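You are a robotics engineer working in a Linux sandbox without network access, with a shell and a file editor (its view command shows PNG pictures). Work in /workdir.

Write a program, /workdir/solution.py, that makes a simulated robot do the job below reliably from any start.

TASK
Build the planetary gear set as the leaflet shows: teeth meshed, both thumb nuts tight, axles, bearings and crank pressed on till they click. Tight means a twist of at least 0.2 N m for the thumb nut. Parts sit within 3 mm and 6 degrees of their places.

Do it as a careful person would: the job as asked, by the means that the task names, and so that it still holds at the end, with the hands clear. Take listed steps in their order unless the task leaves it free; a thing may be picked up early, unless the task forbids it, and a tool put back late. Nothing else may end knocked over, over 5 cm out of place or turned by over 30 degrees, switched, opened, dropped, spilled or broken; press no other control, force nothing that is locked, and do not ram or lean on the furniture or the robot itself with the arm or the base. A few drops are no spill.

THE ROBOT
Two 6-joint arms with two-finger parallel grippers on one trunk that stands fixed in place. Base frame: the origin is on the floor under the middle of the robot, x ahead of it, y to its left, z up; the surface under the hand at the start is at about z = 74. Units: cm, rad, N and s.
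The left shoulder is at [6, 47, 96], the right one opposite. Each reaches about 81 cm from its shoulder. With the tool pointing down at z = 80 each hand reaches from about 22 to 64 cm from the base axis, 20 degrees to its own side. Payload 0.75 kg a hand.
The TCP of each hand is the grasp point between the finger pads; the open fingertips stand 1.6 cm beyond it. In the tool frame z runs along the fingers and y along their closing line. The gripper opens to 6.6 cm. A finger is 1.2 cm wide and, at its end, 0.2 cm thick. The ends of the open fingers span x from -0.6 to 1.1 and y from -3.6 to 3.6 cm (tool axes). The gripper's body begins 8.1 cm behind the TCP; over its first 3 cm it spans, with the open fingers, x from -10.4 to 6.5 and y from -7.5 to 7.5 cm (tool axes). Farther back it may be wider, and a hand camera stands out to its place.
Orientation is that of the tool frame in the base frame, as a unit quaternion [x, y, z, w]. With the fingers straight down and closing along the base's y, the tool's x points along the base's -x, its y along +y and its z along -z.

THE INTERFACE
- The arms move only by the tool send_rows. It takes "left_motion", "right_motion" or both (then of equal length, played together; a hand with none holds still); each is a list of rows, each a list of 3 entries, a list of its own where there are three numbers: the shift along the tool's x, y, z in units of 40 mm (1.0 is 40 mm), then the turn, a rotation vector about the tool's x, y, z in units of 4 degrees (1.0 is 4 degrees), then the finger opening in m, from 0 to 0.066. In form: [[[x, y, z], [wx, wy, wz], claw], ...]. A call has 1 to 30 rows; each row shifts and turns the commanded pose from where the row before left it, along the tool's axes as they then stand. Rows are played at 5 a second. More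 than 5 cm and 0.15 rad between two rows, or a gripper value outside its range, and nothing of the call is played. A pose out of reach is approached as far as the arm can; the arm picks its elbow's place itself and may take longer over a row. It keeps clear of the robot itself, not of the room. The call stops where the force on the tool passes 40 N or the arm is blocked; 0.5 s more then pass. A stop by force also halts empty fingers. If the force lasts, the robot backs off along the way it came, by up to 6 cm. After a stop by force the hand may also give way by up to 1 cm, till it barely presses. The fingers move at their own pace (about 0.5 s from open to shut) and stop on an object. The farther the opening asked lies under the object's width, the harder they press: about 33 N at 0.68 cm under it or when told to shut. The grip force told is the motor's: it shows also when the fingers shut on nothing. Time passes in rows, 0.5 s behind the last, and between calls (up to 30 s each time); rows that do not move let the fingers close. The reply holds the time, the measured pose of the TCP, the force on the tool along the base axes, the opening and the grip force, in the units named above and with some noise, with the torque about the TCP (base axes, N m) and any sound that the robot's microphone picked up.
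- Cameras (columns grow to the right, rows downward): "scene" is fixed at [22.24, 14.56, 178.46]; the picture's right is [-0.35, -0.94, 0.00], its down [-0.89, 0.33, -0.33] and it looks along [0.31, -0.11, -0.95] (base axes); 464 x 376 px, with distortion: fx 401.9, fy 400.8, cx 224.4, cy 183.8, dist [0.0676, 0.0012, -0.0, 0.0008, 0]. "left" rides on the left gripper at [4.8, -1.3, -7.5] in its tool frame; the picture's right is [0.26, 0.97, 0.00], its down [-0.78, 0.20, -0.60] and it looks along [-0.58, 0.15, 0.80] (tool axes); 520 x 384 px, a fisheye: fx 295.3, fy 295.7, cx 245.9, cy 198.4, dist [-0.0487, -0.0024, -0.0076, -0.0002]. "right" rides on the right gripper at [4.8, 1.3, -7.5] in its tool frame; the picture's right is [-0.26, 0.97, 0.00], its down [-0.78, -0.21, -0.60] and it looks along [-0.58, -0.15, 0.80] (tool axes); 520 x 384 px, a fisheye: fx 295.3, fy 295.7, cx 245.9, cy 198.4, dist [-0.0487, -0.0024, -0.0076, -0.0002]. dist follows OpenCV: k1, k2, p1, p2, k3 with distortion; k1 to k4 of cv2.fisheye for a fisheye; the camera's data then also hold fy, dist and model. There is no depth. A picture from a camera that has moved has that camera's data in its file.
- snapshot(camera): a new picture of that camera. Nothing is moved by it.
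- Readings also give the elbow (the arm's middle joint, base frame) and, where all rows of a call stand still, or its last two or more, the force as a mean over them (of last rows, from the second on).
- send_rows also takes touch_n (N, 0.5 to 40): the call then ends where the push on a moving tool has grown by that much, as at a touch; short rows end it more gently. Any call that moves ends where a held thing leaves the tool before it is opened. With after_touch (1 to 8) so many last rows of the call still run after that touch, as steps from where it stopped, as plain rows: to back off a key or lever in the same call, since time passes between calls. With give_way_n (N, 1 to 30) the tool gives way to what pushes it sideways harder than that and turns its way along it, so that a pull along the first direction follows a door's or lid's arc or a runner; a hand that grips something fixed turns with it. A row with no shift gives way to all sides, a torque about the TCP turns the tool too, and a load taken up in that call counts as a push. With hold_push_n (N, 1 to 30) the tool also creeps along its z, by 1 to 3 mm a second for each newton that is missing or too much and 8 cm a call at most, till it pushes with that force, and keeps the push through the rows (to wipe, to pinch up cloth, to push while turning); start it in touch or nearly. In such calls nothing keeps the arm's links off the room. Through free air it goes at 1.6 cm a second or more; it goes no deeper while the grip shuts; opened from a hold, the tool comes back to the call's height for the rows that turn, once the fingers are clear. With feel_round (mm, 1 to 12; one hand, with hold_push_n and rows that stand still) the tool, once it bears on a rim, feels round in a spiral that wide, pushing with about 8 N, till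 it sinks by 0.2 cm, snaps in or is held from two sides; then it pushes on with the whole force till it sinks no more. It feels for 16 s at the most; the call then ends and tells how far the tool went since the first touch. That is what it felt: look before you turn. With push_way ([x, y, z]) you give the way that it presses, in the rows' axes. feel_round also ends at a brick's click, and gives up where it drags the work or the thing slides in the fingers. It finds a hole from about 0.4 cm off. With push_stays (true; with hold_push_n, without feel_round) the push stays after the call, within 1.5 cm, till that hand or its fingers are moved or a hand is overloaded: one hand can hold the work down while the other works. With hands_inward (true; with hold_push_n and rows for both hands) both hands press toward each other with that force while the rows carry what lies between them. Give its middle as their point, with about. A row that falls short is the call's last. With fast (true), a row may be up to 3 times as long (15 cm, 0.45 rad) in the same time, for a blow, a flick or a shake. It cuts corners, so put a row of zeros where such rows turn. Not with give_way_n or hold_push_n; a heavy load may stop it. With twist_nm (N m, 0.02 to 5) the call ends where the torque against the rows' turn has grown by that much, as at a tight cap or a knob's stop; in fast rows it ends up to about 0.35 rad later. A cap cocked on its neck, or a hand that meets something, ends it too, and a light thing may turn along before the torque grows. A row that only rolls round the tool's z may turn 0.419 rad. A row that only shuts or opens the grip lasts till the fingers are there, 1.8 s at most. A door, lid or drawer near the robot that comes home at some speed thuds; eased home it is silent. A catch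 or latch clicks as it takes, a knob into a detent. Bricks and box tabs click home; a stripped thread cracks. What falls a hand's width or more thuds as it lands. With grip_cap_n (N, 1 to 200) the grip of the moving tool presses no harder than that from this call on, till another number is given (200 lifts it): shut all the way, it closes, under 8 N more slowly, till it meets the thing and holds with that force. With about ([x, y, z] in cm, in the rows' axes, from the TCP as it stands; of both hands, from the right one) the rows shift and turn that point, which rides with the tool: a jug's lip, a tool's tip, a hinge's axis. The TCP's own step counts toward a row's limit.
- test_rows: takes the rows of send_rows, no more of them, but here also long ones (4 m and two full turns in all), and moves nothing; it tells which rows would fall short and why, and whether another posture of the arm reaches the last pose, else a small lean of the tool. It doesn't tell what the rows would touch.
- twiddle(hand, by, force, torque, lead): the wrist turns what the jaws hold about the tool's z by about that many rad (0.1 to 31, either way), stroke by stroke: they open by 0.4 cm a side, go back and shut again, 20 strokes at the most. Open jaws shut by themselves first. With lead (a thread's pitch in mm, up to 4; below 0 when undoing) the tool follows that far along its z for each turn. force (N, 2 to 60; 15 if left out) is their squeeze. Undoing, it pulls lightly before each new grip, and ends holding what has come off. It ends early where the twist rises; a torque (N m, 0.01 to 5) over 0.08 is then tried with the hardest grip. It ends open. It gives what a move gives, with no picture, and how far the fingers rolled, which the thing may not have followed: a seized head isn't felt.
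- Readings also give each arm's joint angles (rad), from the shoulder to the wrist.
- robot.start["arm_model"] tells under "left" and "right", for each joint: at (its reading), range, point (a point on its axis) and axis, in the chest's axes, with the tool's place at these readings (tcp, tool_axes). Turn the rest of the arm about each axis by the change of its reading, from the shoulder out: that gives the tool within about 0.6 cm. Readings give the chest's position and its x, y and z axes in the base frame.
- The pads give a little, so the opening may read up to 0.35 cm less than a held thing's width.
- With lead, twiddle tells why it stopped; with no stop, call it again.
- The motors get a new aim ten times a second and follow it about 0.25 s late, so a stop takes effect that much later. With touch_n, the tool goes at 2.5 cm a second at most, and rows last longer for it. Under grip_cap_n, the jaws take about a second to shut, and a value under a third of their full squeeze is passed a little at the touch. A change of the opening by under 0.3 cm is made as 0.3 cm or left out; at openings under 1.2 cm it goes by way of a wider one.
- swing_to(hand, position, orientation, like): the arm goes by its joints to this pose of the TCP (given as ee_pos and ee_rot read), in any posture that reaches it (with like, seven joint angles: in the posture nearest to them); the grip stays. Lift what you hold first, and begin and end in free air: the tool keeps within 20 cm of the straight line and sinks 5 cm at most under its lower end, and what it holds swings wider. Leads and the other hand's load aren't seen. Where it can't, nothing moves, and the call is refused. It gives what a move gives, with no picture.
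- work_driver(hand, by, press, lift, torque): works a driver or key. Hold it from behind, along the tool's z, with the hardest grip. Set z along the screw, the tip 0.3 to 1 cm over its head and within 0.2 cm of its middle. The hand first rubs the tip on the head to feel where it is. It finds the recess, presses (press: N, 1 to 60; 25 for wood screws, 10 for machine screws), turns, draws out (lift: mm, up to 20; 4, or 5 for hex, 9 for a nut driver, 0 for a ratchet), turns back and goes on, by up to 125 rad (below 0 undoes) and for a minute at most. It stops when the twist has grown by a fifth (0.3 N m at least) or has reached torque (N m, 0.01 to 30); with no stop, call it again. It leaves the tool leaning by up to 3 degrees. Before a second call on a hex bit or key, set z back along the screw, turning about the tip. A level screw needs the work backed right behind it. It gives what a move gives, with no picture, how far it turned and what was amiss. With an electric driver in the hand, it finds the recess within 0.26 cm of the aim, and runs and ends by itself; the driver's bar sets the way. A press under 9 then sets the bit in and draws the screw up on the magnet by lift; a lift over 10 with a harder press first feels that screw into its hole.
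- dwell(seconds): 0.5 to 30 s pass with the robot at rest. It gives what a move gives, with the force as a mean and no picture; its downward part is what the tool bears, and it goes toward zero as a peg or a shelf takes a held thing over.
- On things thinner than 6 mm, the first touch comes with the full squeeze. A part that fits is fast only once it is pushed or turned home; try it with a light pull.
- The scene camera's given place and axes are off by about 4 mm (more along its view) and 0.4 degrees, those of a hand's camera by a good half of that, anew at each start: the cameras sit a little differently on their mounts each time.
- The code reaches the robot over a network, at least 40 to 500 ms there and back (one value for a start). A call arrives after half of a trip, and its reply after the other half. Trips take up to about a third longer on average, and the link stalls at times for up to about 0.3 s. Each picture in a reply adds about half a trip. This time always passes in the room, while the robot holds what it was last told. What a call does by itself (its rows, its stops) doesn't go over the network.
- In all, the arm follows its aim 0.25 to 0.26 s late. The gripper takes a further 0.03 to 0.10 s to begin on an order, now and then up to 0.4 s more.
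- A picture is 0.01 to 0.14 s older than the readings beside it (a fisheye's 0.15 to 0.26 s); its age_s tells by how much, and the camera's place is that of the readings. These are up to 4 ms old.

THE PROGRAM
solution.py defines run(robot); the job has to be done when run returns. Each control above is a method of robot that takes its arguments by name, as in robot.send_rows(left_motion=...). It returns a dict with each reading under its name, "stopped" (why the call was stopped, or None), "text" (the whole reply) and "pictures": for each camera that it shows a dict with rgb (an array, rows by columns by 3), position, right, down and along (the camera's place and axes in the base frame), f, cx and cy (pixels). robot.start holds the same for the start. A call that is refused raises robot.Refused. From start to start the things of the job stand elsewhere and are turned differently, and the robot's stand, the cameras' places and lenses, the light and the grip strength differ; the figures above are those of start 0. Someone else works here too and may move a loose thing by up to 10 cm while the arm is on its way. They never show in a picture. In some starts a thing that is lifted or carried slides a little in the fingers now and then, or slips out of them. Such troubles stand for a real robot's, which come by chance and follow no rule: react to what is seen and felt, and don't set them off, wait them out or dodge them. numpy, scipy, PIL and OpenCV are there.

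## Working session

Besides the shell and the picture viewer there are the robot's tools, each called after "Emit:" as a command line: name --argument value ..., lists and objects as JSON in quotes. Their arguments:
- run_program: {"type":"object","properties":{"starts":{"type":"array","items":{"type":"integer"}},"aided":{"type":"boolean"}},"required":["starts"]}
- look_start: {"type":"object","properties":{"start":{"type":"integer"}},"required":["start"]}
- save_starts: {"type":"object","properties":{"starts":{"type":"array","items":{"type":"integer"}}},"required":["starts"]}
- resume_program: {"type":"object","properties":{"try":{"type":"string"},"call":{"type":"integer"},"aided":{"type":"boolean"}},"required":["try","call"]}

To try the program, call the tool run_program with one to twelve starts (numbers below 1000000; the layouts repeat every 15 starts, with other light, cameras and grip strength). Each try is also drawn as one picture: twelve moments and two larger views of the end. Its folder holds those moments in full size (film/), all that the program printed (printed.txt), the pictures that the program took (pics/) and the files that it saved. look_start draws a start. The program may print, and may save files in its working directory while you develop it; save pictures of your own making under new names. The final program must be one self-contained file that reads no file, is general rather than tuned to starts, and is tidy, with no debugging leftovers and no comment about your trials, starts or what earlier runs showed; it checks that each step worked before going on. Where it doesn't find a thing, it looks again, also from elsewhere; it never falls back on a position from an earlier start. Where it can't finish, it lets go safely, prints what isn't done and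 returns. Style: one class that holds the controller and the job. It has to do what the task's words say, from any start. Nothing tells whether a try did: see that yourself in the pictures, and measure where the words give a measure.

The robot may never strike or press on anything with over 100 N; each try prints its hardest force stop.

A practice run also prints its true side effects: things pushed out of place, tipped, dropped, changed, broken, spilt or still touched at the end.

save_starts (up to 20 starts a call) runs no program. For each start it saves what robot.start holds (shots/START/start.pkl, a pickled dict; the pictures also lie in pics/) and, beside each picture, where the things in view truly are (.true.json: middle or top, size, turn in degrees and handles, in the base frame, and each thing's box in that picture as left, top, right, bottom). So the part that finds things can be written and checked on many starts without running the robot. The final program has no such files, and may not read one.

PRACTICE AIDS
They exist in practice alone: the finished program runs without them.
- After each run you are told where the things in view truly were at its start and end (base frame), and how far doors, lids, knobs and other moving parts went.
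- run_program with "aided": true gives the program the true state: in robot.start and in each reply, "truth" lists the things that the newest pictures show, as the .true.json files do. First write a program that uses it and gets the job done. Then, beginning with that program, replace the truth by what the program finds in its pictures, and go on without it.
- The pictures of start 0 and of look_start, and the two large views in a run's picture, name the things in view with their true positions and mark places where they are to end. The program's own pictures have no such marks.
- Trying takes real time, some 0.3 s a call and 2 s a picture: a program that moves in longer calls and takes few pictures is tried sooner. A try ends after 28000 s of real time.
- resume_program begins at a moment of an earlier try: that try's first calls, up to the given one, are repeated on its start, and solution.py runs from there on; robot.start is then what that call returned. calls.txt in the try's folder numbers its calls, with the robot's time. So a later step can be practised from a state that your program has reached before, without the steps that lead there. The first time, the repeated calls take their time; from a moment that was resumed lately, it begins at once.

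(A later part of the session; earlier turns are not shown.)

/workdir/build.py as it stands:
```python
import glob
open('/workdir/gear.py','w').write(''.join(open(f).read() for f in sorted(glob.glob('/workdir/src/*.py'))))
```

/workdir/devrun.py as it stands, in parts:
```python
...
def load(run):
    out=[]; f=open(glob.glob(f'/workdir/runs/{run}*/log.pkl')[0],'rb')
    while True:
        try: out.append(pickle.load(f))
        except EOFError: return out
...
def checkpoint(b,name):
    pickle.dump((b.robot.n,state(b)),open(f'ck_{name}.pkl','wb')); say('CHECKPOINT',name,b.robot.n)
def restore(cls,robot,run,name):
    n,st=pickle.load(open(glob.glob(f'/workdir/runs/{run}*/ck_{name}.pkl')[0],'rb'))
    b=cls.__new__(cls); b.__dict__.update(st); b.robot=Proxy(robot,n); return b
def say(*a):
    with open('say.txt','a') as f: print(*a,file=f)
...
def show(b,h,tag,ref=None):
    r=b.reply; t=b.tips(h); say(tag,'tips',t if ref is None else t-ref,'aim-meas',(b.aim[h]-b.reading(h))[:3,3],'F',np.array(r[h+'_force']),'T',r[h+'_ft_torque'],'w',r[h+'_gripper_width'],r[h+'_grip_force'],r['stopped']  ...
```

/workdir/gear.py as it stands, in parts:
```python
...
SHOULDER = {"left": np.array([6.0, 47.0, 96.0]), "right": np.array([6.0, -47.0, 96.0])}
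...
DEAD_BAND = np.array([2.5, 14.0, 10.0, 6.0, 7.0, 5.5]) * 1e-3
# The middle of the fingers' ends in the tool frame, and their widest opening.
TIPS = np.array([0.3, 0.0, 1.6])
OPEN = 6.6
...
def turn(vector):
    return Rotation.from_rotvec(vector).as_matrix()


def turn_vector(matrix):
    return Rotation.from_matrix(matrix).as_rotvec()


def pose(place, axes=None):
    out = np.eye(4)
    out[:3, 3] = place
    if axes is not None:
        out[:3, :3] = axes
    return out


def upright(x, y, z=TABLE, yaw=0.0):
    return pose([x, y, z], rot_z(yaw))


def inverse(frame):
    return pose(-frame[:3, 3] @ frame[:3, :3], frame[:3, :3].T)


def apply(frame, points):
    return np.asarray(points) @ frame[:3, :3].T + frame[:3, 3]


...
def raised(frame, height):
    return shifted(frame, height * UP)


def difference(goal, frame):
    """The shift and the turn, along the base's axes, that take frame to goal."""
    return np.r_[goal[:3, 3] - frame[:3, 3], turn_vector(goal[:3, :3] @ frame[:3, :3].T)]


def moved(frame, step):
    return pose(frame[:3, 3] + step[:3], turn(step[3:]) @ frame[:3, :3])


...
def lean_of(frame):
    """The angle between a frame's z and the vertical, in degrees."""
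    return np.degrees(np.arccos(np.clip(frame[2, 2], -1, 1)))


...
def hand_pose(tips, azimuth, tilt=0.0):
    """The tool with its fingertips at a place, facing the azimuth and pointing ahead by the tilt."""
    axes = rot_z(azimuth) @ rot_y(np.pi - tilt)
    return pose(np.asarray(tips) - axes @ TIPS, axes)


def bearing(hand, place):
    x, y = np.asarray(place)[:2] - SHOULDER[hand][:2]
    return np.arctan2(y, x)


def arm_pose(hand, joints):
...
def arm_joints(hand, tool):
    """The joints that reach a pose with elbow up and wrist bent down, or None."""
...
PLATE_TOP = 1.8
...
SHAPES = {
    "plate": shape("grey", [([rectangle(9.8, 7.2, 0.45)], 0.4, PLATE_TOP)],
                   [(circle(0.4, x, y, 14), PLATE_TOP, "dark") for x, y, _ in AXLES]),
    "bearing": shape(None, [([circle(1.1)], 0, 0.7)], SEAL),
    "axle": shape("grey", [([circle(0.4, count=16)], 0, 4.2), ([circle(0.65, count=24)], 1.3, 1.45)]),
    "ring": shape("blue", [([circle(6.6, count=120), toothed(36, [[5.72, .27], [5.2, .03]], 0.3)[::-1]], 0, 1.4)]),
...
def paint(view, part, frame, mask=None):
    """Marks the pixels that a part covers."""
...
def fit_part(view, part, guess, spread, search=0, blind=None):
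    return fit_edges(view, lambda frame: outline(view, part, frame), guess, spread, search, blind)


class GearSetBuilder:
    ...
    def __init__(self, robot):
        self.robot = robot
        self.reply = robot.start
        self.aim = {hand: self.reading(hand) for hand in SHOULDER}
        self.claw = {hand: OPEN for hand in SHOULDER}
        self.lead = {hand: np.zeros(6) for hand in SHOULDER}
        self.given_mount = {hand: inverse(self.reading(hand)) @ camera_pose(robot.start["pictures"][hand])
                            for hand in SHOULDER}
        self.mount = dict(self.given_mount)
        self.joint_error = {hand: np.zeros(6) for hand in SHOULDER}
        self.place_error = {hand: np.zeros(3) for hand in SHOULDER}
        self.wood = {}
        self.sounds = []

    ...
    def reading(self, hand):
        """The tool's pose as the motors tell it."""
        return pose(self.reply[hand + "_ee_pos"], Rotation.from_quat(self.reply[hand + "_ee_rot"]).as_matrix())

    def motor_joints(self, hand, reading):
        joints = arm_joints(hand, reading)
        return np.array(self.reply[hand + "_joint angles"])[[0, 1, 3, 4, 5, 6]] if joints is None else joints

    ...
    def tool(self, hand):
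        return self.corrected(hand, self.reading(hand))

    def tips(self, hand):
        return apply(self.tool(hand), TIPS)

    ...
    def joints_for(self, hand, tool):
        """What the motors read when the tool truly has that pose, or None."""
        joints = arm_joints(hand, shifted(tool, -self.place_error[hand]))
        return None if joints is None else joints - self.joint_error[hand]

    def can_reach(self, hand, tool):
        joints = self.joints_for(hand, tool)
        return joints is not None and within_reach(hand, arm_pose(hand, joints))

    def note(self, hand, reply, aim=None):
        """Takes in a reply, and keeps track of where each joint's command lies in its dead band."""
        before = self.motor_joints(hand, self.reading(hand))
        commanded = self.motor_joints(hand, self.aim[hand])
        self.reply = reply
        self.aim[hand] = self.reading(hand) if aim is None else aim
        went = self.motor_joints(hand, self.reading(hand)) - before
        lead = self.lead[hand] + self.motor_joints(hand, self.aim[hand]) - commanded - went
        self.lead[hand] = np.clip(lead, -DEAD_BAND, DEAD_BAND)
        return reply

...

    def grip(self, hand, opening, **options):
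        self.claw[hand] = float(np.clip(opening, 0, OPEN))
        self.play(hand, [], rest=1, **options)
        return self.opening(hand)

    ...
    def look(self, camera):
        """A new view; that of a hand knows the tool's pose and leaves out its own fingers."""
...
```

Emit:
run_program --starts '[2]' --aided true

```text
start 2: the program ran to its end; ended at 131 s after 64 calls; force stops 3, the hardest at 48 N; side effects: none; picture: runs/010_start2/film.png
truly, at the start (base frame, cm): gear set base middle [50.0, -13.8, 77.9], turned -110.0 degrees; planet gear middle [37.4, 21.2, 75.3], turned -95.0 degrees; planet gear middle [45.0, 30.6, 75.3], turned -100.0 degrees; planet gear middle [47.0, 20.1, 75.3], turned -78.0 degrees; planet gear middle [52.9, 29.1, 75.3], turned -85.0 degrees; ring gear middle [49.7, 7.8, 74.7], turned -100.0 degrees; sun gear middle [61.5, -37.0, 78.5], turned -102.0 degrees; bridge bar middle [64.1, 15.4, 74.5], turned -81.0 degrees; spacer sleeve middle [63.4, -18.9, 75.7], turned -90.0 degrees; spacer sleeve middle [52.9, -38.1, 75.7], turned -95.0 degrees; shaft collar middle [46.3, -31.9, 74.5], turned -112.0 degrees; planet axle middle [66.3, -36.5, 76.3], turned -102.0 degrees; planet axle middle [65.4, -40.6, 76.3], turned -102.0 degrees; planet axle middle [64.6, -44.7, 76.3], turned -102.0 degrees; planet axle middle [63.8, -48.8, 76.3], turned -102.0 degrees; ball bearing middle [60.3, -42.9, 76.5], turned -102.0 degrees
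truly, at the end (base frame, cm): gear set base middle [50.0, -13.8, 77.9], turned -110.0 degrees; planet gear middle [37.4, 21.2, 75.3], turned -95.0 degrees; planet gear middle [45.0, 30.6, 75.3], turned -100.0 degrees; planet gear middle [47.0, 20.1, 75.3], turned -78.0 degrees; planet gear middle [52.9, 29.1, 75.3], turned -85.0 degrees; ring gear middle [49.7, 7.8, 74.7], turned -100.0 degrees; sun gear middle [61.5, -37.0, 78.5], turned -102.0 degrees; bridge bar middle [64.1, 15.4, 74.5], turned -81.0 degrees; spacer sleeve middle [63.4, -18.9, 75.7], turned -90.0 degrees; spacer sleeve middle [52.9, -38.1, 75.7], turned -95.0 degrees; shaft collar middle [46.3, -31.9, 74.5], turned -112.0 degrees; planet axle middle [66.3, -36.5, 76.3], turned -102.0 degrees; planet axle middle [65.4, -40.6, 76.3], turned -102.0 degrees; planet axle middle [64.6, -44.7, 76.3], turned -102.0 degrees; planet axle middle [63.8, -48.8, 76.3], turned -102.0 degrees; ball bearing middle [60.3, -42.9, 76.5], turned -102.0 degrees
```

```bash
cd /workdir && cat runs/010*/say.txt
```

```text
left fingers True [ 0.27 -0.05 -0.  ]
left 0.93 180 [-0.36  0.04 -0.   -0.04  0.06  0.06]
left 0.91 161 [ 1.38  1.17  0.02 -0.   -0.01  0.03]
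left 0.96 177 [ 1.11  0.92  0.17 -0.    0.    0.01]
left 0.91 173 [ 1.32  1.03 -0.02 -0.   -0.    0.02]
left 0.91 149 [ 1.25  1.04  0.02  0.   -0.    0.03]
cal left 0.44607698465578266 [ -0.02   2.63   7.11 -60.61 -14.49 -33.32] [0.   0.   0.19] [1.31 1.06 0.   0.   0.   0.02]
right fingers True [-0.2   0.04 -0.21]
right 0.98 177 [-0.19  1.42  0.14  0.05 -0.01  0.04]
right 0.99 177 [-0.44 -0.34  0.04  0.    0.    0.05]
right 0.97 166 [-0.11 -0.39 -0.01  0.    0.    0.05]
right 0.94 168 [ 0.19 -0.53 -0.08 -0.01 -0.01  0.01]
right 0.99 167 [-0.09 -0.83 -0.04  0.   -0.   -0.02]
cal right 0.5981338295420398 [  0.04   1.47  11.87 -38.28  21.85  67.26] [ 0.   -0.    0.49] [-0.13 -0.78  0.    0.    0.   -0.02]
CHECKPOINT cal 37
table tips [-0.08  0.03  1.33] aim-meas [-0.18  0.03 -0.27] F [-0.7 -0.3  1.3] T [0.02, 0.05, 0.02] w 0.0 25.5  
 again tips [-0.1   0.01  1.34] aim-meas [0.3  0.06 0.97] F [ 0.3  0.  -0.6] T [0.0, -0.05, 0.0] w 0.0 26.7  
 again tips [-0.03 -0.02  1.37] aim-meas [0.36 0.07 1.13] F [ 3.4  1.7 -1.2] T [-0.09, 0.11, 0.01] w 0.0 25.7  
 again tips [-0.02  0.    1.4 ] aim-meas [0.37 0.08 1.23] F [ 4.7  1.4 -1.8] T [-0.09, 0.11, 0.04] w 0.0 25.6  
 again tips [ 0.   -0.1   1.69] aim-meas [0.48 0.25 1.33] F [-0.4  0.2 -2.7] T [0.08, -0.1, 0.01] w 0.0 25.7  
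 down tips [ 0.1  -0.02  0.11] aim-meas [-0.14  0.19 -1.22] F [-9.8 -4.7 22.3] T [-0.27, 0.57, 0.01] w 0.0 25.6  
 up tips [0.27 0.11 9.95] aim-meas [0.31 0.28 1.74] F [ 0.5  0.3 -2.3] T [0.1, -0.08, 0.0] w 0.0 25.8  
plate tips [0.06 0.09 1.78] aim-meas [-0.22 -0.07 -0.43] F [0.3 0.1 1.4] T [-0.1, 0.04, 0.01] w 0.0 26.3  
 again tips [0.04 0.02 1.48] aim-meas [ 0.04  0.15 -0.01] F [-4.2 -3.9  1.5] T [0.03, -0.11, 0.01] w 0.0 25.8  
 again tips [ 0.15 -0.05  1.5 ] aim-meas [-0.11  0.23  0.66] F [ 1.9  1.8 -1.4] T [0.08, -0.06, -0.02] w 0.0 25.5  
 again tips [-0.23 -0.11  1.17] aim-meas [0.06 0.45 1.08] F [ 4.7  2.8 -1.8] T [-0.09, 0.09, 0.02] w 0.0 25.4  
 again tips [-0.08  0.03  1.5 ] aim-meas [0.37 0.48 1.31] F [-0.1 -0.6 -2.7] T [0.09, -0.08, -0.01] w 0.0 25.5  
 down tips [0.06 0.1  0.14] aim-meas [-0.3  -0.11 -1.54] F [-8.6 -7.1 23.4] T [-0.36, 0.38, 0.02] w 0.0 25.8  
 deeper tips [0.22 0.03 0.21] aim-meas [0. 0. 0.] F [1.5 0.4 1. ] T [-0.08, 0.06, 0.0] w 0.0 0.0 stopped in row 4 (right hand): the force on the tool passed its limit at 48 N (the readings are from after the stop); the commanded pose is now the measured one stops so far: 1, the hardest at 48 N | stopped in row 4 (right hand): the force on the tool passed its limit at 48 N (the readings are from after the stop); the commanded pose is now the measured one
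 deeper tips [0.35 0.11 0.17] aim-meas [-0.12 -0.08 -1.47] F [-8.5 -7.2 21.1] T [-0.36, 0.4, 0.01] w 0.0 0.1  stops so far: 1, the hardest at 48 N
 deeper tips [0.33 0.11 0.21] aim-meas [0. 0. 0.] F [-1.3 -0.3  5.7] T [-0.07, 0.11, -0.03] w 0.0 0.0 stopped in row 4 (right hand): the force on the tool passed its limit at 45 N (the readings are from after the stop); the commanded pose is now the measured one stops so far: 2, the hardest at 48 N | stopped in row 4 (right hand): the force on the tool passed its limit at 45 N (the readings are from after the stop); the commanded pose is now the measured one
 deeper tips [0.52 0.23 0.17] aim-meas [-0.18 -0.1  -1.47] F [-10.8  -9.4  22.7] T [-0.37, 0.42, -0.03] w 0.0 0.1  stops so far: 2, the hardest at 48 N
 deeper tips [0.5  0.24 0.21] aim-meas [0. 0. 0.] F [-0.2  0.4  3.7] T [-0.11, 0.13, -0.01] w 0.0 0.0 stopped in row 4 (right hand): the force on the tool passed its limit at 47 N (the readings are from after the stop); the commanded pose is now the measured one stops so far: 3, the hardest at 48 N | stopped in row 4 (right hand): the force on the tool passed its limit at 47 N (the readings are from after the stop); the commanded pose is now the measured one
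 back tips [ 0.23 -0.03  6.5 ] aim-meas [0.33 0.23 1.21] F [ 0.3 -0.1 -2.4] T [0.09, -0.09, 0.0] w 0.0 0.1  stops so far: 3, the hardest at 48 N
 hold tips [1.04 0.6  3.27] aim-meas [0. 0. 0.] F [-0.1  0.4  2. ] T [-0.03, 0.08, 0.01] w 0.0 0.0  stops so far: 3, the hardest at 48 N
 still tips [1.02 0.59 3.24] aim-meas [0.02 0.01 0.04] F [ 0.1 -0.5  1.5] T [-0.07, 0.11, 0.03] w 0.0 0.1  stops so far: 3, the hardest at 48 N
 hold tips [1.06 0.73 0.17] aim-meas [0. 0. 0.] F [-15.8 -12.6  25.4] T [-0.27, 0.33, 0.0] w 0.0 0.1  stops so far: 3, the hardest at 48 N
 still tips [1.06 0.73 0.16] aim-meas [0.   0.   0.01] F [-16.3 -14.1  26.1] T [-0.33, 0.29, 0.01] w 0.0 0.1  stops so far: 3, the hardest at 48 N
 up tips [-0.19  0.03  7.29] aim-meas [0.33 0.26 3.  ] F [ 0.3 -0.6 -1.6] T [0.02, -0.06, -0.02] w 0.0 0.2  stops so far: 3, the hardest at 48 N
```

```bash
cd /workdir && cat > joints.py <<'EOF'
from off import *
def jac(h,q):
    P=arm_pose(h,q); return np.stack([difference(arm_pose(h,q+1e-5*e),P)/1e-5 for e in np.eye(6)],1)
def rd(r,h): return pose(r[h+'_ee_pos'],Rotation.from_quat(r[h+'_ee_rot']).as_matrix())
def table(run,h):
    L=load(run); aim=rd(L[0][3],h); out=[]; qp=arm_joints(h,aim)
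    for name,n,kw,r in L[1:]:
        if name!='send_rows' or h+'_motion' not in kw or isinstance(r,str): continue
        for s,w,c in kw[h+'_motion']: aim=aim@pose(np.array(s)*4,turn(np.radians(np.array(w)*4)))
        m=rd(r,h)
        if r['stopped']: aim=m
        q=arm_joints(h,m); qa=arm_joints(h,aim); J=jac(h,q); J[:3]/=100
        out.append((n,q,q-qp,qa-q if qa is not None else q*np.nan,-J.T@np.r_[r[h+'_force'],r[h+'_ft_torque']],len(kw[h+'_motion']),'hold_push_n' in kw)); qp=q
    return out
if __name__=='__main__':
    np.set_printoptions(precision=2,suppress=True,linewidth=220,formatter={'float':lambda x:f'{x:6.1f}'})
    for n,q,went,d,tau,rows,hold in table(sys.argv[1],sys.argv[2])[int(sys.argv[3]):int(sys.argv[4])]: print(n,rows,'went',went*1e3,'cmd-q',d*1e3,'tau',np.array2string(tau,formatter={'float':lambda x:f'{x:5.2f}'}))
EOF
python3 joints.py 010 right 0 36
```

```text
20 10 went [-566.2  260.5 -128.4    8.3 -133.8 -571.3] cmd-q [  -1.5    0.5   -2.3   -7.9   -9.9    5.1] tau [ 0.05 -0.07 -0.99  0.11 -0.75  0.04]
21 1 went [  -0.5   -0.1    0.4    1.3   -6.2   -1.0] cmd-q [  -1.0    0.6   -2.7   -9.2   -3.6    6.1] tau [-0.13  0.22 -0.33 -0.01 -0.42  0.01]
23 18 went [ 842.3  295.8 -398.1  -22.5  105.5  212.0] cmd-q [   3.3    3.0   -7.6    1.3    4.1    1.2] tau [ 0.04 -0.21 -1.49 -0.02 -1.04 -0.01]
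24 1 went [   0.0    0.5   -0.9    0.0    0.4    0.0] cmd-q [   3.3    2.5   -6.7    1.3    3.8    1.1] tau [ 0.24 -0.64 -1.69  0.11 -0.99 -0.01]
26 9 went [ -55.8   53.7   51.1   44.3 -137.0 -556.7] cmd-q [  -0.5    3.1    6.5    3.2   -5.1   -7.6] tau [-0.13  0.28 -0.06 -0.09 -0.20 -0.01]
27 1 went [  -0.2    0.2    0.7    0.0   -0.9   -0.2] cmd-q [  -0.3    2.9    5.8    3.2   -4.2   -7.4] tau [ 0.11  0.41 -0.08 -0.00 -0.26 -0.03]
29 17 went [ 116.4    1.1   -3.0    2.0    4.5 1106.7] cmd-q [   4.5  -20.7   -7.6    4.8    1.8    4.6] tau [-0.25 -1.01 -0.81  0.02 -0.13  0.04]
30 1 went [   0.5   -0.8   -0.4   -1.3   -0.5    1.0] cmd-q [   4.0  -19.9   -7.1    6.1    2.3    3.7] tau [-0.23 -0.80 -0.47 -0.02  0.03  0.02]
32 12 went [ -56.1 -305.8  610.9   -0.5 -749.7 -592.0] cmd-q [  -1.5  -17.9    8.2   10.4  -11.5  -10.7] tau [ 0.09 -0.16  1.17 -0.04  0.60 -0.02]
33 1 went [   0.5   -0.9    1.8   -1.8   -2.7    1.8] cmd-q [  -1.9  -16.9    6.4   12.1   -8.7  -12.6] tau [ 0.09 -0.21  0.92 -0.03  0.49 -0.03]
35 10 went [  -4.9  146.3 -349.7   13.5  634.5  -45.1] cmd-q [   1.1    7.1  -12.6    4.6    8.6   -2.6] tau [ 0.07 -0.34 -1.51 -0.02 -0.84 -0.05]
36 1 went [  -0.1    0.5   -1.2   -0.0    0.7   -0.1] cmd-q [   1.2    6.6  -11.3    4.7    7.9   -2.5] tau [ 0.14 -0.46 -1.36  0.05 -0.69 -0.01]
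38 1 went [  -0.3    5.4   -8.1    1.8    8.5   -0.8] cmd-q [   1.5    1.2   -3.2    2.9   -0.6   -1.7] tau [ 0.12 -0.34 -1.44  0.08 -0.85  0.01]
39 8 went [-302.4  290.8 -483.0   -6.1  191.7    5.1] cmd-q [   3.4    4.2   -8.1   -2.2    4.0    6.1] tau [-0.20 -0.86 -1.82 -0.06 -1.14  0.00]
40 7 went [   6.0  144.7   69.7   -3.0 -211.9   11.4] cmd-q [   2.4    1.4    7.3   -2.4   -6.0    3.2] tau [-0.00  0.52  0.06 -0.02 -0.19  0.02]
41 2 went [  -0.3   -0.9    1.5    0.2   -0.4  -10.2] cmd-q [   0.2  -21.4    7.2   -2.8   -7.3    3.2] tau [ 0.06 -0.22 -0.02  0.04  0.10  0.00]
42 2 went [  -0.9    0.0   -1.1   -0.3   -0.9    1.3] cmd-q [  -0.1  -24.3    7.2   -2.9   -7.8   11.3] tau [-0.23 -0.06  0.81 -0.04  0.61  0.01]
43 2 went [  -0.4   -1.8    2.5    1.8   -3.2    8.8] cmd-q [   0.6  -25.4    5.7   -4.7   -5.0    8.5] tau [ 0.14 -0.18  1.02  0.10  0.83  0.04]
44 2 went [   0.3   -2.1   -6.4   -6.4   13.3    3.6] cmd-q [   1.4  -24.4    0.3   -0.3   -5.4   -5.3] tau [-0.19 -1.40 -0.72 -0.07  0.04  0.01]
45 11 went [  -2.4   29.8   -0.8    9.3  -33.8  -12.2] cmd-q [   4.2   19.5    6.8    0.7  -29.1    0.5] tau [ 0.53  9.30  1.73  0.15 -2.62 -0.01]
46 7 went [   3.5 -150.4  -63.8   -6.7  210.3   10.0] cmd-q [   3.3  -26.7   -9.7   -1.6    6.9    0.6] tau [-0.06 -1.08 -0.41 -0.07  0.20  0.00]
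47 8 went [ 318.6 -130.7  199.6   -0.2  -69.3   -2.6] cmd-q [   1.8  -25.6    7.4    4.8   -0.7    1.1] tau [-0.24  0.36  1.73 -0.12  1.21  0.01]
48 6 went [  -0.6  115.7   61.8   -0.1 -180.7   -4.4] cmd-q [  -1.1    6.2    4.6    7.9   -2.5    1.2] tau [ 0.05  0.68  0.39  0.06 -0.02  0.01]
49 2 went [  -3.7    9.0   -6.2    7.9    5.5    3.0] cmd-q [   1.1    4.1   -7.7    2.2    3.9    4.7] tau [ 0.21 -0.11 -1.50  0.14 -1.02  0.02]
50 2 went [   0.4   -0.3    0.1   -8.1   -1.8    0.9] cmd-q [   5.0  -17.5    9.2   -0.7   -4.3    3.1] tau [-0.10 -0.18  0.64 -0.08  0.61 -0.02]
51 2 went [   3.0   -0.5   13.6    2.2   -7.5    3.4] cmd-q [   3.8  -20.4   -1.0    7.0    3.0   -4.4] tau [ 0.37 -0.10  1.32  0.13  0.95  0.02]
52 2 went [   0.4    0.1  -12.9   -0.2   12.9   -3.5] cmd-q [   0.5  -21.8   -6.6    7.5    0.3   -5.4] tau [ 0.22 -1.34 -0.76  0.06  0.01 -0.01]
53 10 went [  -1.4   23.1    7.3    2.0  -41.1   -3.6] cmd-q [   0.1   27.4    5.8    5.9  -21.7   -2.8] tau [ 0.06  9.45  1.62  0.01 -2.55  0.00]
54 5 went [  -2.5   -2.4    2.1   -1.9   -5.4   -1.5] cmd-q [   0.0    0.0    0.0    0.0    0.0    0.0] tau [ 0.32  0.68  0.68  0.11  0.20 -0.00]
55 5 went [  -0.2    1.2   -1.0    0.3   -6.5   -0.5] cmd-q [   0.2   27.8    2.3    0.5  -23.8   -0.9] tau [ 0.16  8.31  1.06  0.04 -2.53 -0.00]
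56 5 went [   0.0   -0.1   -1.4    0.6    3.4   -0.3] cmd-q [   0.0    0.0    0.0    0.0    0.0    0.0] tau [-0.27  2.59  0.95 -0.14 -0.31 -0.03]
57 5 went [  -0.7   -0.6    3.0    0.8  -15.0   -4.1] cmd-q [   0.7   29.6   -1.7    0.0  -15.3    2.6] tau [ 0.36  8.57  0.37  0.07 -3.11 -0.05]
58 5 went [   0.4   -1.0    0.5   -0.0    0.5    0.4] cmd-q [   0.0    0.0    0.0    0.0    0.0    0.0] tau [-0.22  1.76  0.85 -0.09 -0.11 -0.01]
59 7 went [   0.8 -108.4  -31.2   -4.8  156.6    8.6] cmd-q [  -0.8  -15.0  -15.7    0.9   13.6   -1.2] tau [ 0.14 -1.09 -0.50  0.05  0.14  0.00]
60 12 went [  -0.7   61.8    4.1    1.9  -99.4   -2.4] cmd-q [  -0.1  -76.8  -19.9   -1.0  113.0    1.2] tau [-0.21  0.99  0.54 -0.09 -0.02  0.01]
61 3 went [   0.6    1.5   -1.5   -1.7    2.5    1.5] cmd-q [  -0.7  -78.2  -18.4    0.6  110.6   -0.3] tau [ 0.21  0.62  0.21  0.07 -0.15  0.03]
```

```bash
cd /workdir && cat > j2.py <<'EOF'
from joints import *
L=load('010'); h='right'
r=L[25][3] if L[25][0]=='snapshot' else L[26][3]
print({k:v for k,v in r['pictures'][h].items() if k!='rgb'}); r=L[24][3]; print(r[h+'_ee_pos'],r[h+'_ee_rot'],r[h+'_joint angles'])
np.set_printoptions(formatter={'float':lambda x:f'{x:6.1f}'})
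aim=rd(L[0][3],h); q0=np.array(L[0][3][h+'_joint angles'])[[0,1,3,4,5,6]]; aim=pose(aim[:3,3],arm_pose(h,q0)[:3,:3]); qp=q0
for name,n,kw,r in L[1:54]:
    if name!='send_rows' or h+'_motion' not in kw: continue
    for s,w,c in kw[h+'_motion']: aim=aim@pose(np.array(s)*4,turn(np.radians(np.array(w)*4)))
    q=np.array(r[h+'_joint angles'])[[0,1,3,4,5,6]]; qa=arm_joints(h,aim)
    print(n,'went',(q-qp)*1e3,'cmd-q',(qa-q)*1e3,'fk-reading',difference(arm_pose(h,q),rd(r,h))*[10,10,10,1e3,1e3,1e3]); qp=q
EOF
python3 j2.py
```

```text
{'position': array([ 41.22, -19.12,  98.64]), 'right': array([-0.37,  0.93, -0.01]), 'down': array([0.74, 0.31, 0.59]), 'along': array([ 0.55,  0.21, -0.81]), 'f': 295.3, 'cx': 245.9, 'cy': 198.4, 'fy': 295.7, 'dist': array([-0.05, -0.  , -0.01, -0.  ]), 'model': 'fisheye', 'age_s': 0.19}
[45.8, -17.44, 91.17] [-0.315, 0.949, -0.006, -0.002] [0.644, 0.546, 0.0, 1.272, -0.01, 1.332, 0.003]
20 went [-566.0  260.0 -127.0    7.0 -136.0 -571.0] cmd-q [  -1.1    3.0   -6.4   -6.9   -6.7    5.4] fk-reading [  -0.4   -0.1   -0.2   -0.9   -0.7    1.6]
21 went [   0.0    0.0    0.0    2.0   -4.0    0.0] cmd-q [  -1.1    3.0   -6.4   -8.9   -2.7    5.4] fk-reading [  -0.6    0.3   -0.2    0.1    1.0    0.9]
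23 went [ 841.0  298.0 -404.0  -22.0  109.0  211.0] cmd-q [   4.5    1.7   -3.4    1.5    0.8    1.4] fk-reading [   0.4   -0.1    0.6   -0.2    0.9    0.4]
24 went [   2.0    0.0    0.0    0.0    0.0    0.0] cmd-q [   2.5    1.7   -3.4    1.5    0.8    1.4] fk-reading [  -0.3    0.6    0.6   -0.2    0.9    2.4]
26 went [ -56.0   54.0   53.0   43.0 -138.0 -556.0] cmd-q [  -1.0    2.1    7.9    4.7   -7.1   -8.0] fk-reading [  -0.4    0.1   -0.1   -1.7    1.2    2.1]
27 went [   0.0    0.0    0.0    0.0    0.0    0.0] cmd-q [  -1.0    2.1    7.9    4.7   -7.1   -8.0] fk-reading [  -0.4    0.2    0.2   -1.7    1.2    2.1]
29 went [ 115.0    0.0   -2.0    2.0    2.0 1106.0] cmd-q [   5.2  -20.6   -6.2    6.5    1.4    4.7] fk-reading [   0.3   -0.2    0.4   -0.2   -1.1    1.3]
30 went [   0.0    0.0    0.0    2.0    0.0    0.0] cmd-q [   5.2  -20.6   -6.2    4.5    1.4    4.7] fk-reading [  -0.1   -0.1   -0.0    1.1    2.1    0.7]
32 went [ -55.0 -307.0  611.0   -4.0 -751.0 -591.0] cmd-q [  -1.6  -17.2    8.7   14.2  -10.7  -12.7] fk-reading [   0.1    0.1    0.5   -0.3   -2.1    2.1]
33 went [   0.0    0.0    2.0    0.0    0.0    0.0] cmd-q [  -1.6  -17.2    6.7   14.2  -10.7  -12.7] fk-reading [  -0.3   -0.3   -0.2   -2.1    1.3    2.3]
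35 went [  -4.0  147.0 -349.0   14.0  634.0  -44.0] cmd-q [   0.7    6.2  -12.9    4.3    6.9   -2.0] fk-reading [  -0.9    0.0   -0.5   -1.1    3.2    2.3]
36 went [   0.0    0.0   -2.0    0.0    0.0    0.0] cmd-q [   0.7    6.2  -10.9    4.3    6.9   -2.0] fk-reading [  -0.5    0.3   -0.0    0.1    1.5    2.3]
38 went [   0.0    5.0   -9.0    0.0    8.0    0.0] cmd-q [   0.7    1.2   -1.9    4.3   -1.1   -2.0] fk-reading [  -0.1    0.4    0.4   -0.1   -0.8    2.5]
39 went [-304.0  292.0 -483.0   -5.0  192.0    3.0] cmd-q [   4.4    3.7   -7.5   -2.1    3.4    8.3] fk-reading [   0.0   -0.2   -0.2    0.1    0.9    2.6]
40 went [   7.0  143.0   73.0   -4.0 -214.0   13.0] cmd-q [   2.5    2.4    4.9   -1.3   -4.6    3.7] fk-reading [  -0.5   -0.0   -0.2   -0.6    0.3    2.3]
41 went [  -1.0    0.0    0.0    0.0    1.0   -9.0] cmd-q [   0.9  -21.4    6.3   -1.5   -7.3    2.5] fk-reading [  -0.3   -0.4   -0.3   -1.0    1.0    0.5]
42 went [   0.0    0.0    0.0    0.0   -1.0    0.0] cmd-q [  -0.2  -24.2    5.2   -1.9   -7.6   11.9] fk-reading [  -0.8   -0.0   -0.6   -1.1    2.0    2.5]
43 went [   0.0   -2.0    0.0    2.0   -2.0   10.0] cmd-q [   0.0  -25.1    6.2   -3.9   -6.0    7.9] fk-reading [  -0.3    0.5    0.2   -0.4    0.6    1.7]
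44 went [   0.0    0.0   -9.0   -5.0   16.0    2.0] cmd-q [   1.1  -26.2    3.4   -0.8   -9.1   -4.3] fk-reading [  -0.4    0.5   -0.3    0.0    3.1    2.5]
45 went [  -2.0   28.0    2.0    7.0  -37.0  -10.0] cmd-q [   3.6   19.5    7.1    2.4  -29.7   -0.7] fk-reading [  -0.3    0.4   -0.0   -1.2    0.4    1.6]
46 went [   2.0 -149.0  -65.0   -4.0  213.0    8.0] cmd-q [   4.1  -28.0   -8.5   -2.6    3.7    1.4] fk-reading [  -0.5   -0.1   -0.4    0.2    3.9    1.2]
47 went [ 319.0 -132.0  201.0   -1.0  -72.0    0.0] cmd-q [   2.1  -26.3    8.1    4.8   -1.5   -0.8] fk-reading [  -0.3    0.0   -0.1   -0.1    1.4   -0.8]
48 went [   0.0  115.0   63.0    0.0 -181.0   -5.0] cmd-q [  -1.2    6.2    4.3    7.8   -3.2   -0.2] fk-reading [  -0.7    0.1   -0.1   -0.2    1.5    0.1]
49 went [  -4.0    9.0   -7.0    5.0    5.0    4.0] cmd-q [   1.3    4.1   -7.1    5.0    3.7    2.4] fk-reading [   0.1   -0.2    0.2   -1.3   -1.1    0.2]
50 went [   0.0    1.0   -2.0   -7.0    0.0    0.0] cmd-q [   5.6  -18.8   11.9    0.9   -6.2    1.6] fk-reading [   0.2   -0.1    0.0   -1.2    0.4    0.2]
51 went [   2.0   -1.0   16.0    5.0   -9.0    0.0] cmd-q [   5.4  -21.1   -0.8    5.9    2.5   -2.5] fk-reading [  -0.1   -0.4   -0.3    0.5    2.0    1.1]
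52 went [   0.0    0.0  -12.0    0.0   11.0   -2.0] cmd-q [   2.5  -22.4   -7.3    6.1    1.8   -5.0] fk-reading [   0.0   -0.5   -0.5    1.3    1.3   -1.0]
53 went [   0.0   22.0    5.0    0.0  -39.0   -2.0] cmd-q [   0.8   27.9    7.4    6.6  -22.4   -4.0] fk-reading [   0.3    0.1    0.7    0.7   -0.7   -0.1]
```

```bash
cd /workdir
python3 - <<'EOF'
s=open('/workdir/src/d_control.py').read()
a=s.index('    def note('); z=s.index('    def grip(')
s=s[:a]+'''    def joints(self, hand):
        return self.motor_joints(hand, self.reading(hand))

    def note(self, hand, reply, aim=None):
        """Takes in a reply; without an aim, the commanded pose is now the measured one."""
        self.reply = reply
        self.aim[hand] = self.reading(hand) if aim is None else aim
        if aim is None:
            self.lead[hand] = np.clip(-self.sag[hand], -DEAD_BAND, DEAD_BAND)
        return reply

    def play(self, hand, aims, rest=0, **options):
        """Sends the commanded pose through a list of poses, with still rows after them."""
        aims = list(aims) + [aims[-1] if len(aims) else self.aim[hand]] * rest
        for first in range(0, len(aims), 30):
            rows, last = [], self.aim[hand]
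            for aim in aims[first:first + 30]:
                step = inverse(last) @ aim
                rows.append([np.round(step[:3, 3] / 4, 7).tolist(),
                             np.round(np.degrees(turn_vector(step[:3, :3])) / 4, 7).tolist(), self.claw[hand] / 100])
                last = aim
            reply = self.robot.send_rows(**{hand + "_motion": rows}, **options)
            self.note(hand, reply, None if reply["stopped"] else last)
            if reply["stopped"]:
                break
        return self.reply

    def drive(self, hand, path, rest=0, free=True, load=0.0, **options):
        """Takes the joints along a path, commanding each ahead of it by its sag and its friction.

        A move in free air shows the sag anew; load is a further offset at the path's end.
        """
        aims, last = [self.aim[hand]], self.joints(hand)
        whole = np.abs(np.diff([last, *path], axis=0)).sum(axis=0)
        for count, joints in enumerate(path, 1):
            pull = np.clip((joints - last) / np.minimum(0.002, whole / len(path) + 1e-9), -1, 1)
            behind = np.maximum(0.85 * DEAD_BAND - np.sign(pull) * self.lead[hand], 0)
            self.lead[hand] = self.lead[hand] + pull * behind
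            command = joints + self.sag[hand] + self.lead[hand] + load * count / len(path)
            aims += self.bridged(aims[-1], arm_pose(hand, command))
            last = joints
        reply = self.play(hand, aims[1:], rest, **options)
        if free and not reply["stopped"]:
            self.sag[hand] = command - self.lead[hand] - self.joints(hand)
        return reply

    @staticmethod
    def bridged(start, end):
        """The poses from one to another in steps that a row may take."""
        step = difference(end, start)
        count = int(max(np.linalg.norm(step[:3]) / 4.8, np.linalg.norm(step[3:]) / 0.145)) + 1
        return [moved(start, step * (k + 1) / count) for k in range(count)]

    def go(self, hand, goal, pace=3.5, **options):
        """Moves the tool straight to a pose, by pace cm a row at the most."""
        start, now, end = self.tool(hand), self.joints(hand), self.joints_for(hand, goal)
        if end is None:
            raise RuntimeError("a pose is out of reach")
        rows = 1.5 * max(np.linalg.norm(goal[:3, 3] - start[:3, 3]) / pace, np.abs(end - now).max() / 0.11,
                         np.linalg.norm(difference(goal, start)[3:]) / 0.1)
        ways = np.linspace(0, 1, int(np.ceil(max(rows, 1))) + 1)[1:]
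        path = []
        for way in ways ** 2 * (3 - 2 * ways):
            between = now + way * (end - now)
            axes = arm_pose(hand, between + self.joint_error[hand])[:3, :3]
            joints = self.joints_for(hand, pose(start[:3, 3] + way * (goal[:3, 3] - start[:3, 3]), axes))
            path.append(between if joints is None else joints)
        path = np.array(path)
        still = np.abs(path - now).max(axis=0) < 0.003
        path[:, still] = now[still]
        return self.drive(hand, path, **options)

    def jacobian(self, hand, point):
        """How a point of the tool moves with each joint (cm per rad)."""
        joints = self.joints(hand) + self.joint_error[hand]
        here = apply(arm_pose(hand, joints), point)
        return np.stack([(apply(arm_pose(hand, joints + 1e-5 * unit), point) - here) / 1e-5 for unit in np.eye(6)], 1)

    def nudge(self, hand, shift, point=TIPS, pace=0.5, **options):
        """Shifts a point of the tool a short way with the fewest joints, so that friction spoils least."""
        slopes, step = self.jacobian(hand, point), np.zeros(6)
        step[FINE_JOINTS] = np.linalg.solve(slopes[:, FINE_JOINTS], shift)
        step[(np.abs(step) * np.linalg.norm(slopes, axis=0) < 0.02) & (step * self.lead[hand] < 0)] = 0
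        rows = int(np.linalg.norm(shift) / pace) + 1
        return self.drive(hand, self.joints(hand) + np.outer(np.arange(1, rows + 1) / rows, step), **options)

    def settle(self, hand, place, point=TIPS, level=0.035, height=0.1):
        """Brings a point of the tool to a place close by."""
        for _ in range(6):
            miss = place - apply(self.tool(hand), point)
            if np.hypot(*miss[:2]) < level and abs(miss[2]) < height:
                return True
            self.nudge(hand, miss * [1, 1, abs(miss[2]) > 0.6 * height], point, rest=1)
        return False

    def push(self, hand, force, point=TIPS, rows=4, rest=1):
        """Presses a point of the tool on what it touches with a force (N, along the base's axes)."""
        torque = self.jacobian(hand, point).T @ force / 100
        self.lead[hand] = np.clip(torque / 1.5, -1, 1) * 0.85 * DEAD_BAND
        before = self.motor_joints(hand, self.aim[hand])
        command = self.joints(hand) + self.sag[hand] + self.lead[hand] + torque / STIFFNESS
        ways = np.arange(1, rows + 1)[:, None] / rows
        return self.play(hand, [arm_pose(hand, joints) for joints in before + ways * (command - before)], rest)

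'''+s[z:]
s=s.replace('''        self.given_mount =''','''        self.sag = {hand: np.array([0, -0.009, 0, 0, 0, 0]) for hand in SHOULDER}
        self.given_mount =''')
open('/workdir/src/d_control.py','w').write(s)
s=open('/workdir/src/a_head.py').read()
s=s.replace('''# The middle of the fingers''','''# The joints' stiffness (N m per rad), and those that make fine moves: waist, shoulder and wrist.
STIFFNESS = np.array([370.0, 370.0, 370.0, 130.0, 130.0, 130.0])
FINE_JOINTS = [0, 1, 4]
# The middle of the fingers''')
open('/workdir/src/a_head.py','w').write(s)
EOF
python3 build.py
cat > solution.py <<'EOF'
import sys; sys.path.insert(0,'/workdir')
from gear import *
from devrun import *
def run(robot):
    b=restore(GearSetBuilder,robot,'010','cal'); b.sag={h:np.array([0,-.009,0,0,0,0]) for h in SHOULDER}
    h='right'; pl=b.plate
    # settling and stiffness
    p=np.array([56,-29,74.]); az=bearing(h,p); b.grip(h,0); b.go(h,hand_pose(np.r_[p[:2],85],az)); b.go(h,hand_pose(p+[0,0,2.5],az),rest=1); show(b,h,'hover',p)
    for tgt in ([0,0,2],[.1,0,1.6],[.1,.1,1.2],[0,0,1.2],[-.05,.05,1.2],[0,0,.7]):
        n=b.robot.n; ok=b.settle(h,p+tgt); say(tgt,ok,b.robot.n-n,b.tips(h)-p-tgt,lean_of(b.tool(h)))
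    b.nudge(h,np.array([0,0,-.7]),free=False,rest=1); show(b,h,'touch',p)
    for F in ([0,0,-10],[0,0,-20],[0,0,-30],[5,2,-30],[-5,-2,-30],[-2,5,-30],[2,-5,-30],[0,0,-30],[0,0,-3]):
        b.push(h,np.array(F,float),rest=2); show(b,h,F,p)
    b.go(h,hand_pose(np.r_[p[:2],85],az)); b.grip(h,OPEN)
    # bearing
    c=np.array([60.3,-42.9-.8,76.2]); az=bearing(h,c); part=SHAPES['bearing']
    tilt=0
    while not b.can_reach(h,hand_pose(c+[0,0,6],az,tilt)): tilt+=.03
    say('tilt',tilt)
    b.go(h,hand_pose(c+[0,0,9],az,tilt)); b.go(h,hand_pose(c+[0,0,5],az,tilt),rest=1); v=b.look(h)
    f,s,n,_=fit_part(v,part,upright(*c),(1,1,.1,.005,.005,1e-3),30); say('far',s,n,f[:3,3]-c); c=f[:3,3]
    b.claw[h]=3.8; b.go(h,hand_pose(c+[0,0,1.5],az,tilt),rest=1); b.settle(h,c+[0,0,1.0]); v=b.look(h)
    f,s,n,_=fit_part(v,part,upright(*c),(1,1,.1,.005,.005,1e-3),10); say('near',s,n,f[:3,3]-c); c=f[:3,3]
    b.settle(h,c+[0,0,.5]); show(b,h,'at',c); v=b.look(h)
    f,s,n,_=fit_part(v,part,upright(*c),(1,1,.1,.005,.005,1e-3),10); say('at',s,n,f[:3,3]-c); c=f[:3,3]
    b.grip(h,0); show(b,h,'shut',c); held=inverse(b.tool(h))@f; v=b.look(h)
    b.go(h,raised(b.tool(h),1.5),pace=.6,free=False); show(b,h,'lift',c); b.go(h,raised(b.tool(h),8)); v=b.look(h)
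    f,s,n,_=fit_part(v,part,v['tool']@held,(.2,.2,.1,.05,.05,1e-3),6); say('held',s,n,held[:3,3],(inverse(v['tool'])@f)[:3,3],lean_of(f)); b.held=inverse(v['tool'])@f; b.tilt=tilt
    checkpoint(b,'bearing')
    c=apply(pl,[0,0,PLATE_TOP]); az=bearing(h,c)
    b.go(h,hand_pose(c+[0,0,9],az,tilt)); b.go(h,hand_pose(c+[0,0,2.3],az,tilt),rest=1)
    for hh in (1.5,.7):
        b.settle(h,c+[0,0,hh],b.held[:3,3]); v=b.look(h)
        f,s,n,_=fit_part(v,SHAPES['plate'],pl,(.3,.3,.1,.005,.005,.01),0,paint(v,part,v['tool']@b.held)); say('plate',s,n,difference(f,pl)); pl=f; c=apply(pl,[0,0,PLATE_TOP])
    b.settle(h,c+[0,0,.3],b.held[:3,3]); 
    def st(tag): show(b,h,tag,c-(apply(b.tool(h),b.held[:3,3])-b.tips(h)))
    st('above'); checkpoint(b,'above')
    b.nudge(h,np.array([0,0,-.6]),pace=.15,free=False,rest=1); st('down'); b.look(h)
    for F in (5,10,20):
        b.push(h,np.array([0,0,-F])); st(F)
    b.look(h); b.push(h,np.zeros(3)); b.grip(h,3.4); b.go(h,raised(b.tool(h),2)); b.look(h)
    b.grip(h,1.2); b.go(h,hand_pose(c+[0,0,1.2],az,tilt)); b.settle(h,c+[0,0,.8]); b.nudge(h,np.array([0,0,-.6]),pace=.15,free=False,rest=1); show(b,h,'touch',c)
    for F in (5,10,15,20,25,30):
        b.push(h,np.array([0,0,-F])); show(b,h,F,c)
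    b.push(h,np.zeros(3)); b.claw[h]=OPEN; b.go(h,raised(b.tool(h),3),rest=1); b.look(h)
EOF
```

```text
(no output)
```

Emit:
resume_program --try "010_start2" --call 37 --aided true

```text
start 2: the program ran to its end; ended at 267 s after 127 calls; force stops 0; side effects: none; picture: runs/011_start2/film.png
truly, at the start (base frame, cm): gear set base middle [50.0, -13.8, 77.9], turned -110.0 degrees; planet gear middle [37.4, 21.2, 75.3], turned -95.0 degrees; planet gear middle [45.0, 30.6, 75.3], turned -100.0 degrees; planet gear middle [47.0, 20.1, 75.3], turned -78.0 degrees; planet gear middle [52.9, 29.1, 75.3], turned -85.0 degrees; ring gear middle [49.7, 7.8, 74.7], turned -100.0 degrees; sun gear middle [61.5, -37.0, 78.5], turned -102.0 degrees; bridge bar middle [64.1, 15.4, 74.5], turned -81.0 degrees; spacer sleeve middle [63.4, -18.9, 75.7], turned -90.0 degrees; spacer sleeve middle [52.9, -38.1, 75.7], turned -95.0 degrees; shaft collar middle [46.3, -31.9, 74.5], turned -112.0 degrees; planet axle middle [66.3, -36.5, 76.3], turned -102.0 degrees; planet axle middle [65.4, -40.6, 76.3], turned -102.0 degrees; planet axle middle [64.6, -44.7, 76.3], turned -102.0 degrees; planet axle middle [63.8, -48.8, 76.3], turned -102.0 degrees; ball bearing middle [60.3, -42.9, 76.5], turned -102.0 degrees
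truly, at the end (base frame, cm): gear set base middle [50.0, -13.8, 77.9], turned -110.0 degrees; planet gear middle [37.4, 21.2, 75.3], turned -95.0 degrees; planet gear middle [45.0, 30.6, 75.3], turned -100.0 degrees; planet gear middle [47.0, 20.1, 75.3], turned -78.0 degrees; planet gear middle [52.9, 29.1, 75.3], turned -85.0 degrees; ring gear middle [49.7, 7.8, 74.7], turned -100.0 degrees; sun gear middle [61.5, -37.0, 78.5], turned -102.0 degrees; bridge bar middle [64.1, 15.4, 74.5], turned -81.0 degrees; spacer sleeve middle [63.4, -18.9, 75.7], turned -90.0 degrees; spacer sleeve middle [52.9, -38.1, 75.7], turned -95.0 degrees; shaft collar middle [46.3, -31.9, 74.5], turned -112.0 degrees; planet axle middle [66.3, -36.5, 76.3], turned -102.0 degrees; planet axle middle [65.4, -40.6, 76.3], turned -102.0 degrees; planet axle middle [64.6, -44.7, 76.3], turned -102.0 degrees; planet axle middle [63.7, -48.8, 76.3], turned -102.0 degrees; ball bearing middle [51.2, -13.2, 76.1], turned -69.0 degrees
```

```bash
cd /workdir && ls runs | tail -2; cat runs/011*/say.txt; head -50 runs/010*/calls.txt | tail -16
```

```text
010_start2
011_start2
hover tips [ 0.04 -0.19  2.41] aim-meas [-0.17 -0.08 -0.33] F [1.6 1.  1.5] T [-0.03, 0.13, -0.01] w 0.0 25.7  
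[0, 0, 2] False 6 [-0.06  0.1   0.1 ] 179.64941314806998
[0.1, 0, 1.6] False 6 [-0.01  0.02  0.01] 179.41726986866547
[0.1, 0.1, 1.2] True 3 [ 0.01  0.01 -0.01] 179.3043949176718
[0, 0, 1.2] False 6 [-0.06 -0.04  0.07] 179.73158942429257
[-0.05, 0.05, 1.2] False 6 [0.05 0.02 0.05] 179.58051610542262
[0, 0, 0.7] False 6 [-0.18 -0.16  0.03] 179.73415505286786
touch tips [ 0.07 -0.07  0.19] aim-meas [-0.17 -0.09 -0.41] F [-1.5  0.   5.6] T [-0.05, 0.22, 0.01] w 0.0 25.7  
[0, 0, -10] tips [ 0.08 -0.07  0.17] aim-meas [-0.63 -0.04 -1.19] F [-2.2 -0.8 14. ] T [-0.07, 0.23, 0.0] w 0.0 26.1  
[0, 0, -20] tips [ 0.08 -0.08  0.15] aim-meas [-1.15 -0.22 -2.14] F [-3.6 -0.5 18.4] T [-0.05, 0.08, -0.02] w 0.0 25.7  
[0, 0, -30] tips [ 0.08 -0.08  0.12] aim-meas [-1.69 -0.42 -3.07] F [-4.9 -2.1 25.4] T [-0.17, 0.16, 0.01] w 0.0 26.0  
[5, 2, -30] tips [ 0.08 -0.07  0.12] aim-meas [-1.19 -0.23 -2.79] F [-11.3  -3.7  27.3] T [-0.13, 0.26, -0.03] w 0.0 25.8  
[-5, -2, -30] tips [ 0.08 -0.08  0.11] aim-meas [-2.18 -0.62 -3.38] F [ 3.7  1.1 27.3] T [-0.1, 0.25, -0.04] w 0.0 26.3  
[-2, 5, -30] tips [ 0.07 -0.07  0.13] aim-meas [-1.95  0.24 -3.12] F [-2.2 -2.6 24.7] T [-0.15, 0.17, 0.07] w 0.0 25.9  
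[2, -5, -30] tips [ 0.08 -0.07  0.12] aim-meas [-1.43 -1.08 -3.08] F [-3.   1.4 27. ] T [-0.13, 0.32, -0.08] w 0.0 25.7  
[0, 0, -30] tips [ 0.09 -0.08  0.12] aim-meas [-1.69 -0.42 -3.09] F [-3.1 -1.2 27.7] T [-0.2, 0.19, -0.02] w 0.0 25.4  
[0, 0, -3] tips [ 0.06 -0.07  0.17] aim-meas [-0.1   0.13 -0.47] F [-4.4 -2.   8.6] T [-0.08, 0.21, 0.0] w 0.0 25.8  
tilt 0
far 0.8035714285714286 45 [-0.73  0.06 -0.02]
near 0.875 49 [-0.03 -0.03 -0.02]
at tips [-0.   -0.03  0.49] aim-meas [ 0.52 -0.2   1.39] F [ 1.4  0.4 -2. ] T [-0.04, 0.07, -0.01] w 3.78 0.0  
at 0.8035714285714286 45 [ 0.   -0.    0.11]
shut tips [ 0.05 -0.06  0.47] aim-meas [ 0.47 -0.17  1.29] F [ 3.4  0.  -0.6] T [0.05, 0.11, 0.02] w 2.03 32.9  
lift tips [ 0.2  -0.09  1.96] aim-meas [ 0.62 -0.16  1.92] F [-0.4  0.4 -2.5] T [-0.01, -0.1, 0.01] w 2.03 32.7  
held 0.7446808510638298 35 [0.35 0.06 2.07] [0.43 0.04 1.98] 3.9320226871897836
CHECKPOINT bearing 108
plate 0.9444444444444444 85 [-0.04  0.03  0.11  0.    0.    0.  ]
plate 0.8876404494382022 79 [ 0.01 -0.03 -0.01  0.    0.    0.  ]
above tips [0.09 0.04 0.31] aim-meas [0.46 0.31 1.68] F [ 2.9  1.4 -1.9] T [-0.07, 0.1, -0.03] w 2.03 32.9  
CHECKPOINT above 132
down tips [0.4  0.26 0.31] aim-meas [-0.14 -0.13 -0.28] F [1.  0.8 1.7] T [-0.06, 0.1, -0.02] w 2.03 33.3  
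5 tips [0.32 0.18 0.1 ] aim-meas [-0.11 -0.06 -0.  ] F [1.9 1.1 0. ] T [-0.1, 0.07, 0.02] w 2.03 33.2  
10 tips [0.29 0.14 0.02] aim-meas [-0.36 -0.25 -0.63] F [-1.  -0.1  7.4] T [-0.01, -0.1, 0.01] w 2.03 32.8  
20 tips [ 0.29  0.15 -0.01] aim-meas [-0.84 -0.62 -1.71] F [ 3.1  3.6 15.2] T [0.01, 0.18, -0.02] w 2.03 32.8  
touch tips [-0.04  0.21  0.74] aim-meas [-0.06 -0.36 -0.96] F [-4.4 -2.4  9.3] T [-0.12, 0.09, 0.03] w 1.23 0.4  
5 tips [-0.05  0.21  0.74] aim-meas [-0.21 -0.42 -0.84] F [-0.8  1.3  7.5] T [0.04, -0.03, -0.01] w 1.23 0.1  
10 tips [-0.04  0.21  0.72] aim-meas [-0.46 -0.59 -1.35] F [ 1.1  2.1 12.9] T [-0.09, 0.1, -0.01] w 1.23 0.2  
15 tips [-0.04  0.2   0.71] aim-meas [-0.66 -0.74 -1.87] F [ 0.1  1.1 16.3] T [-0.07, 0.08, 0.01] w 1.23 0.1  
20 tips [-0.05  0.2   0.71] aim-meas [-0.87 -0.91 -2.38] F [-0.4  0.4 18.6] T [0.0, -0.16, 0.02] w 1.23 0.7  
25 tips [-0.04  0.2   0.7 ] aim-meas [-1.11 -1.07 -2.87] F [ 3.   3.8 24.4] T [-0.14, -0.02, 0.0] w 1.23 0.0  
30 tips [-0.03  0.2   0.68] aim-meas [-1.34 -1.23 -3.37] F [ 0.4  1.1 28.4] T [-0.19, 0.0, -0.03] w 1.23 0.2  
35 74.2 s send_rows
36 75.4 s send_rows
37 75.9 s snapshot
38 77.8 s send_rows
39 80.4 s send_rows
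40 82.8 s send_rows
41 84.1 s send_rows
42 85.5 s send_rows
43 86.9 s send_rows
44 88.2 s send_rows
45 91.4 s send_rows
46 93.8 s send_rows
47 96.4 s send_rows
48 98.5 s send_rows
49 99.9 s send_rows
50 101.3 s send_rows
```

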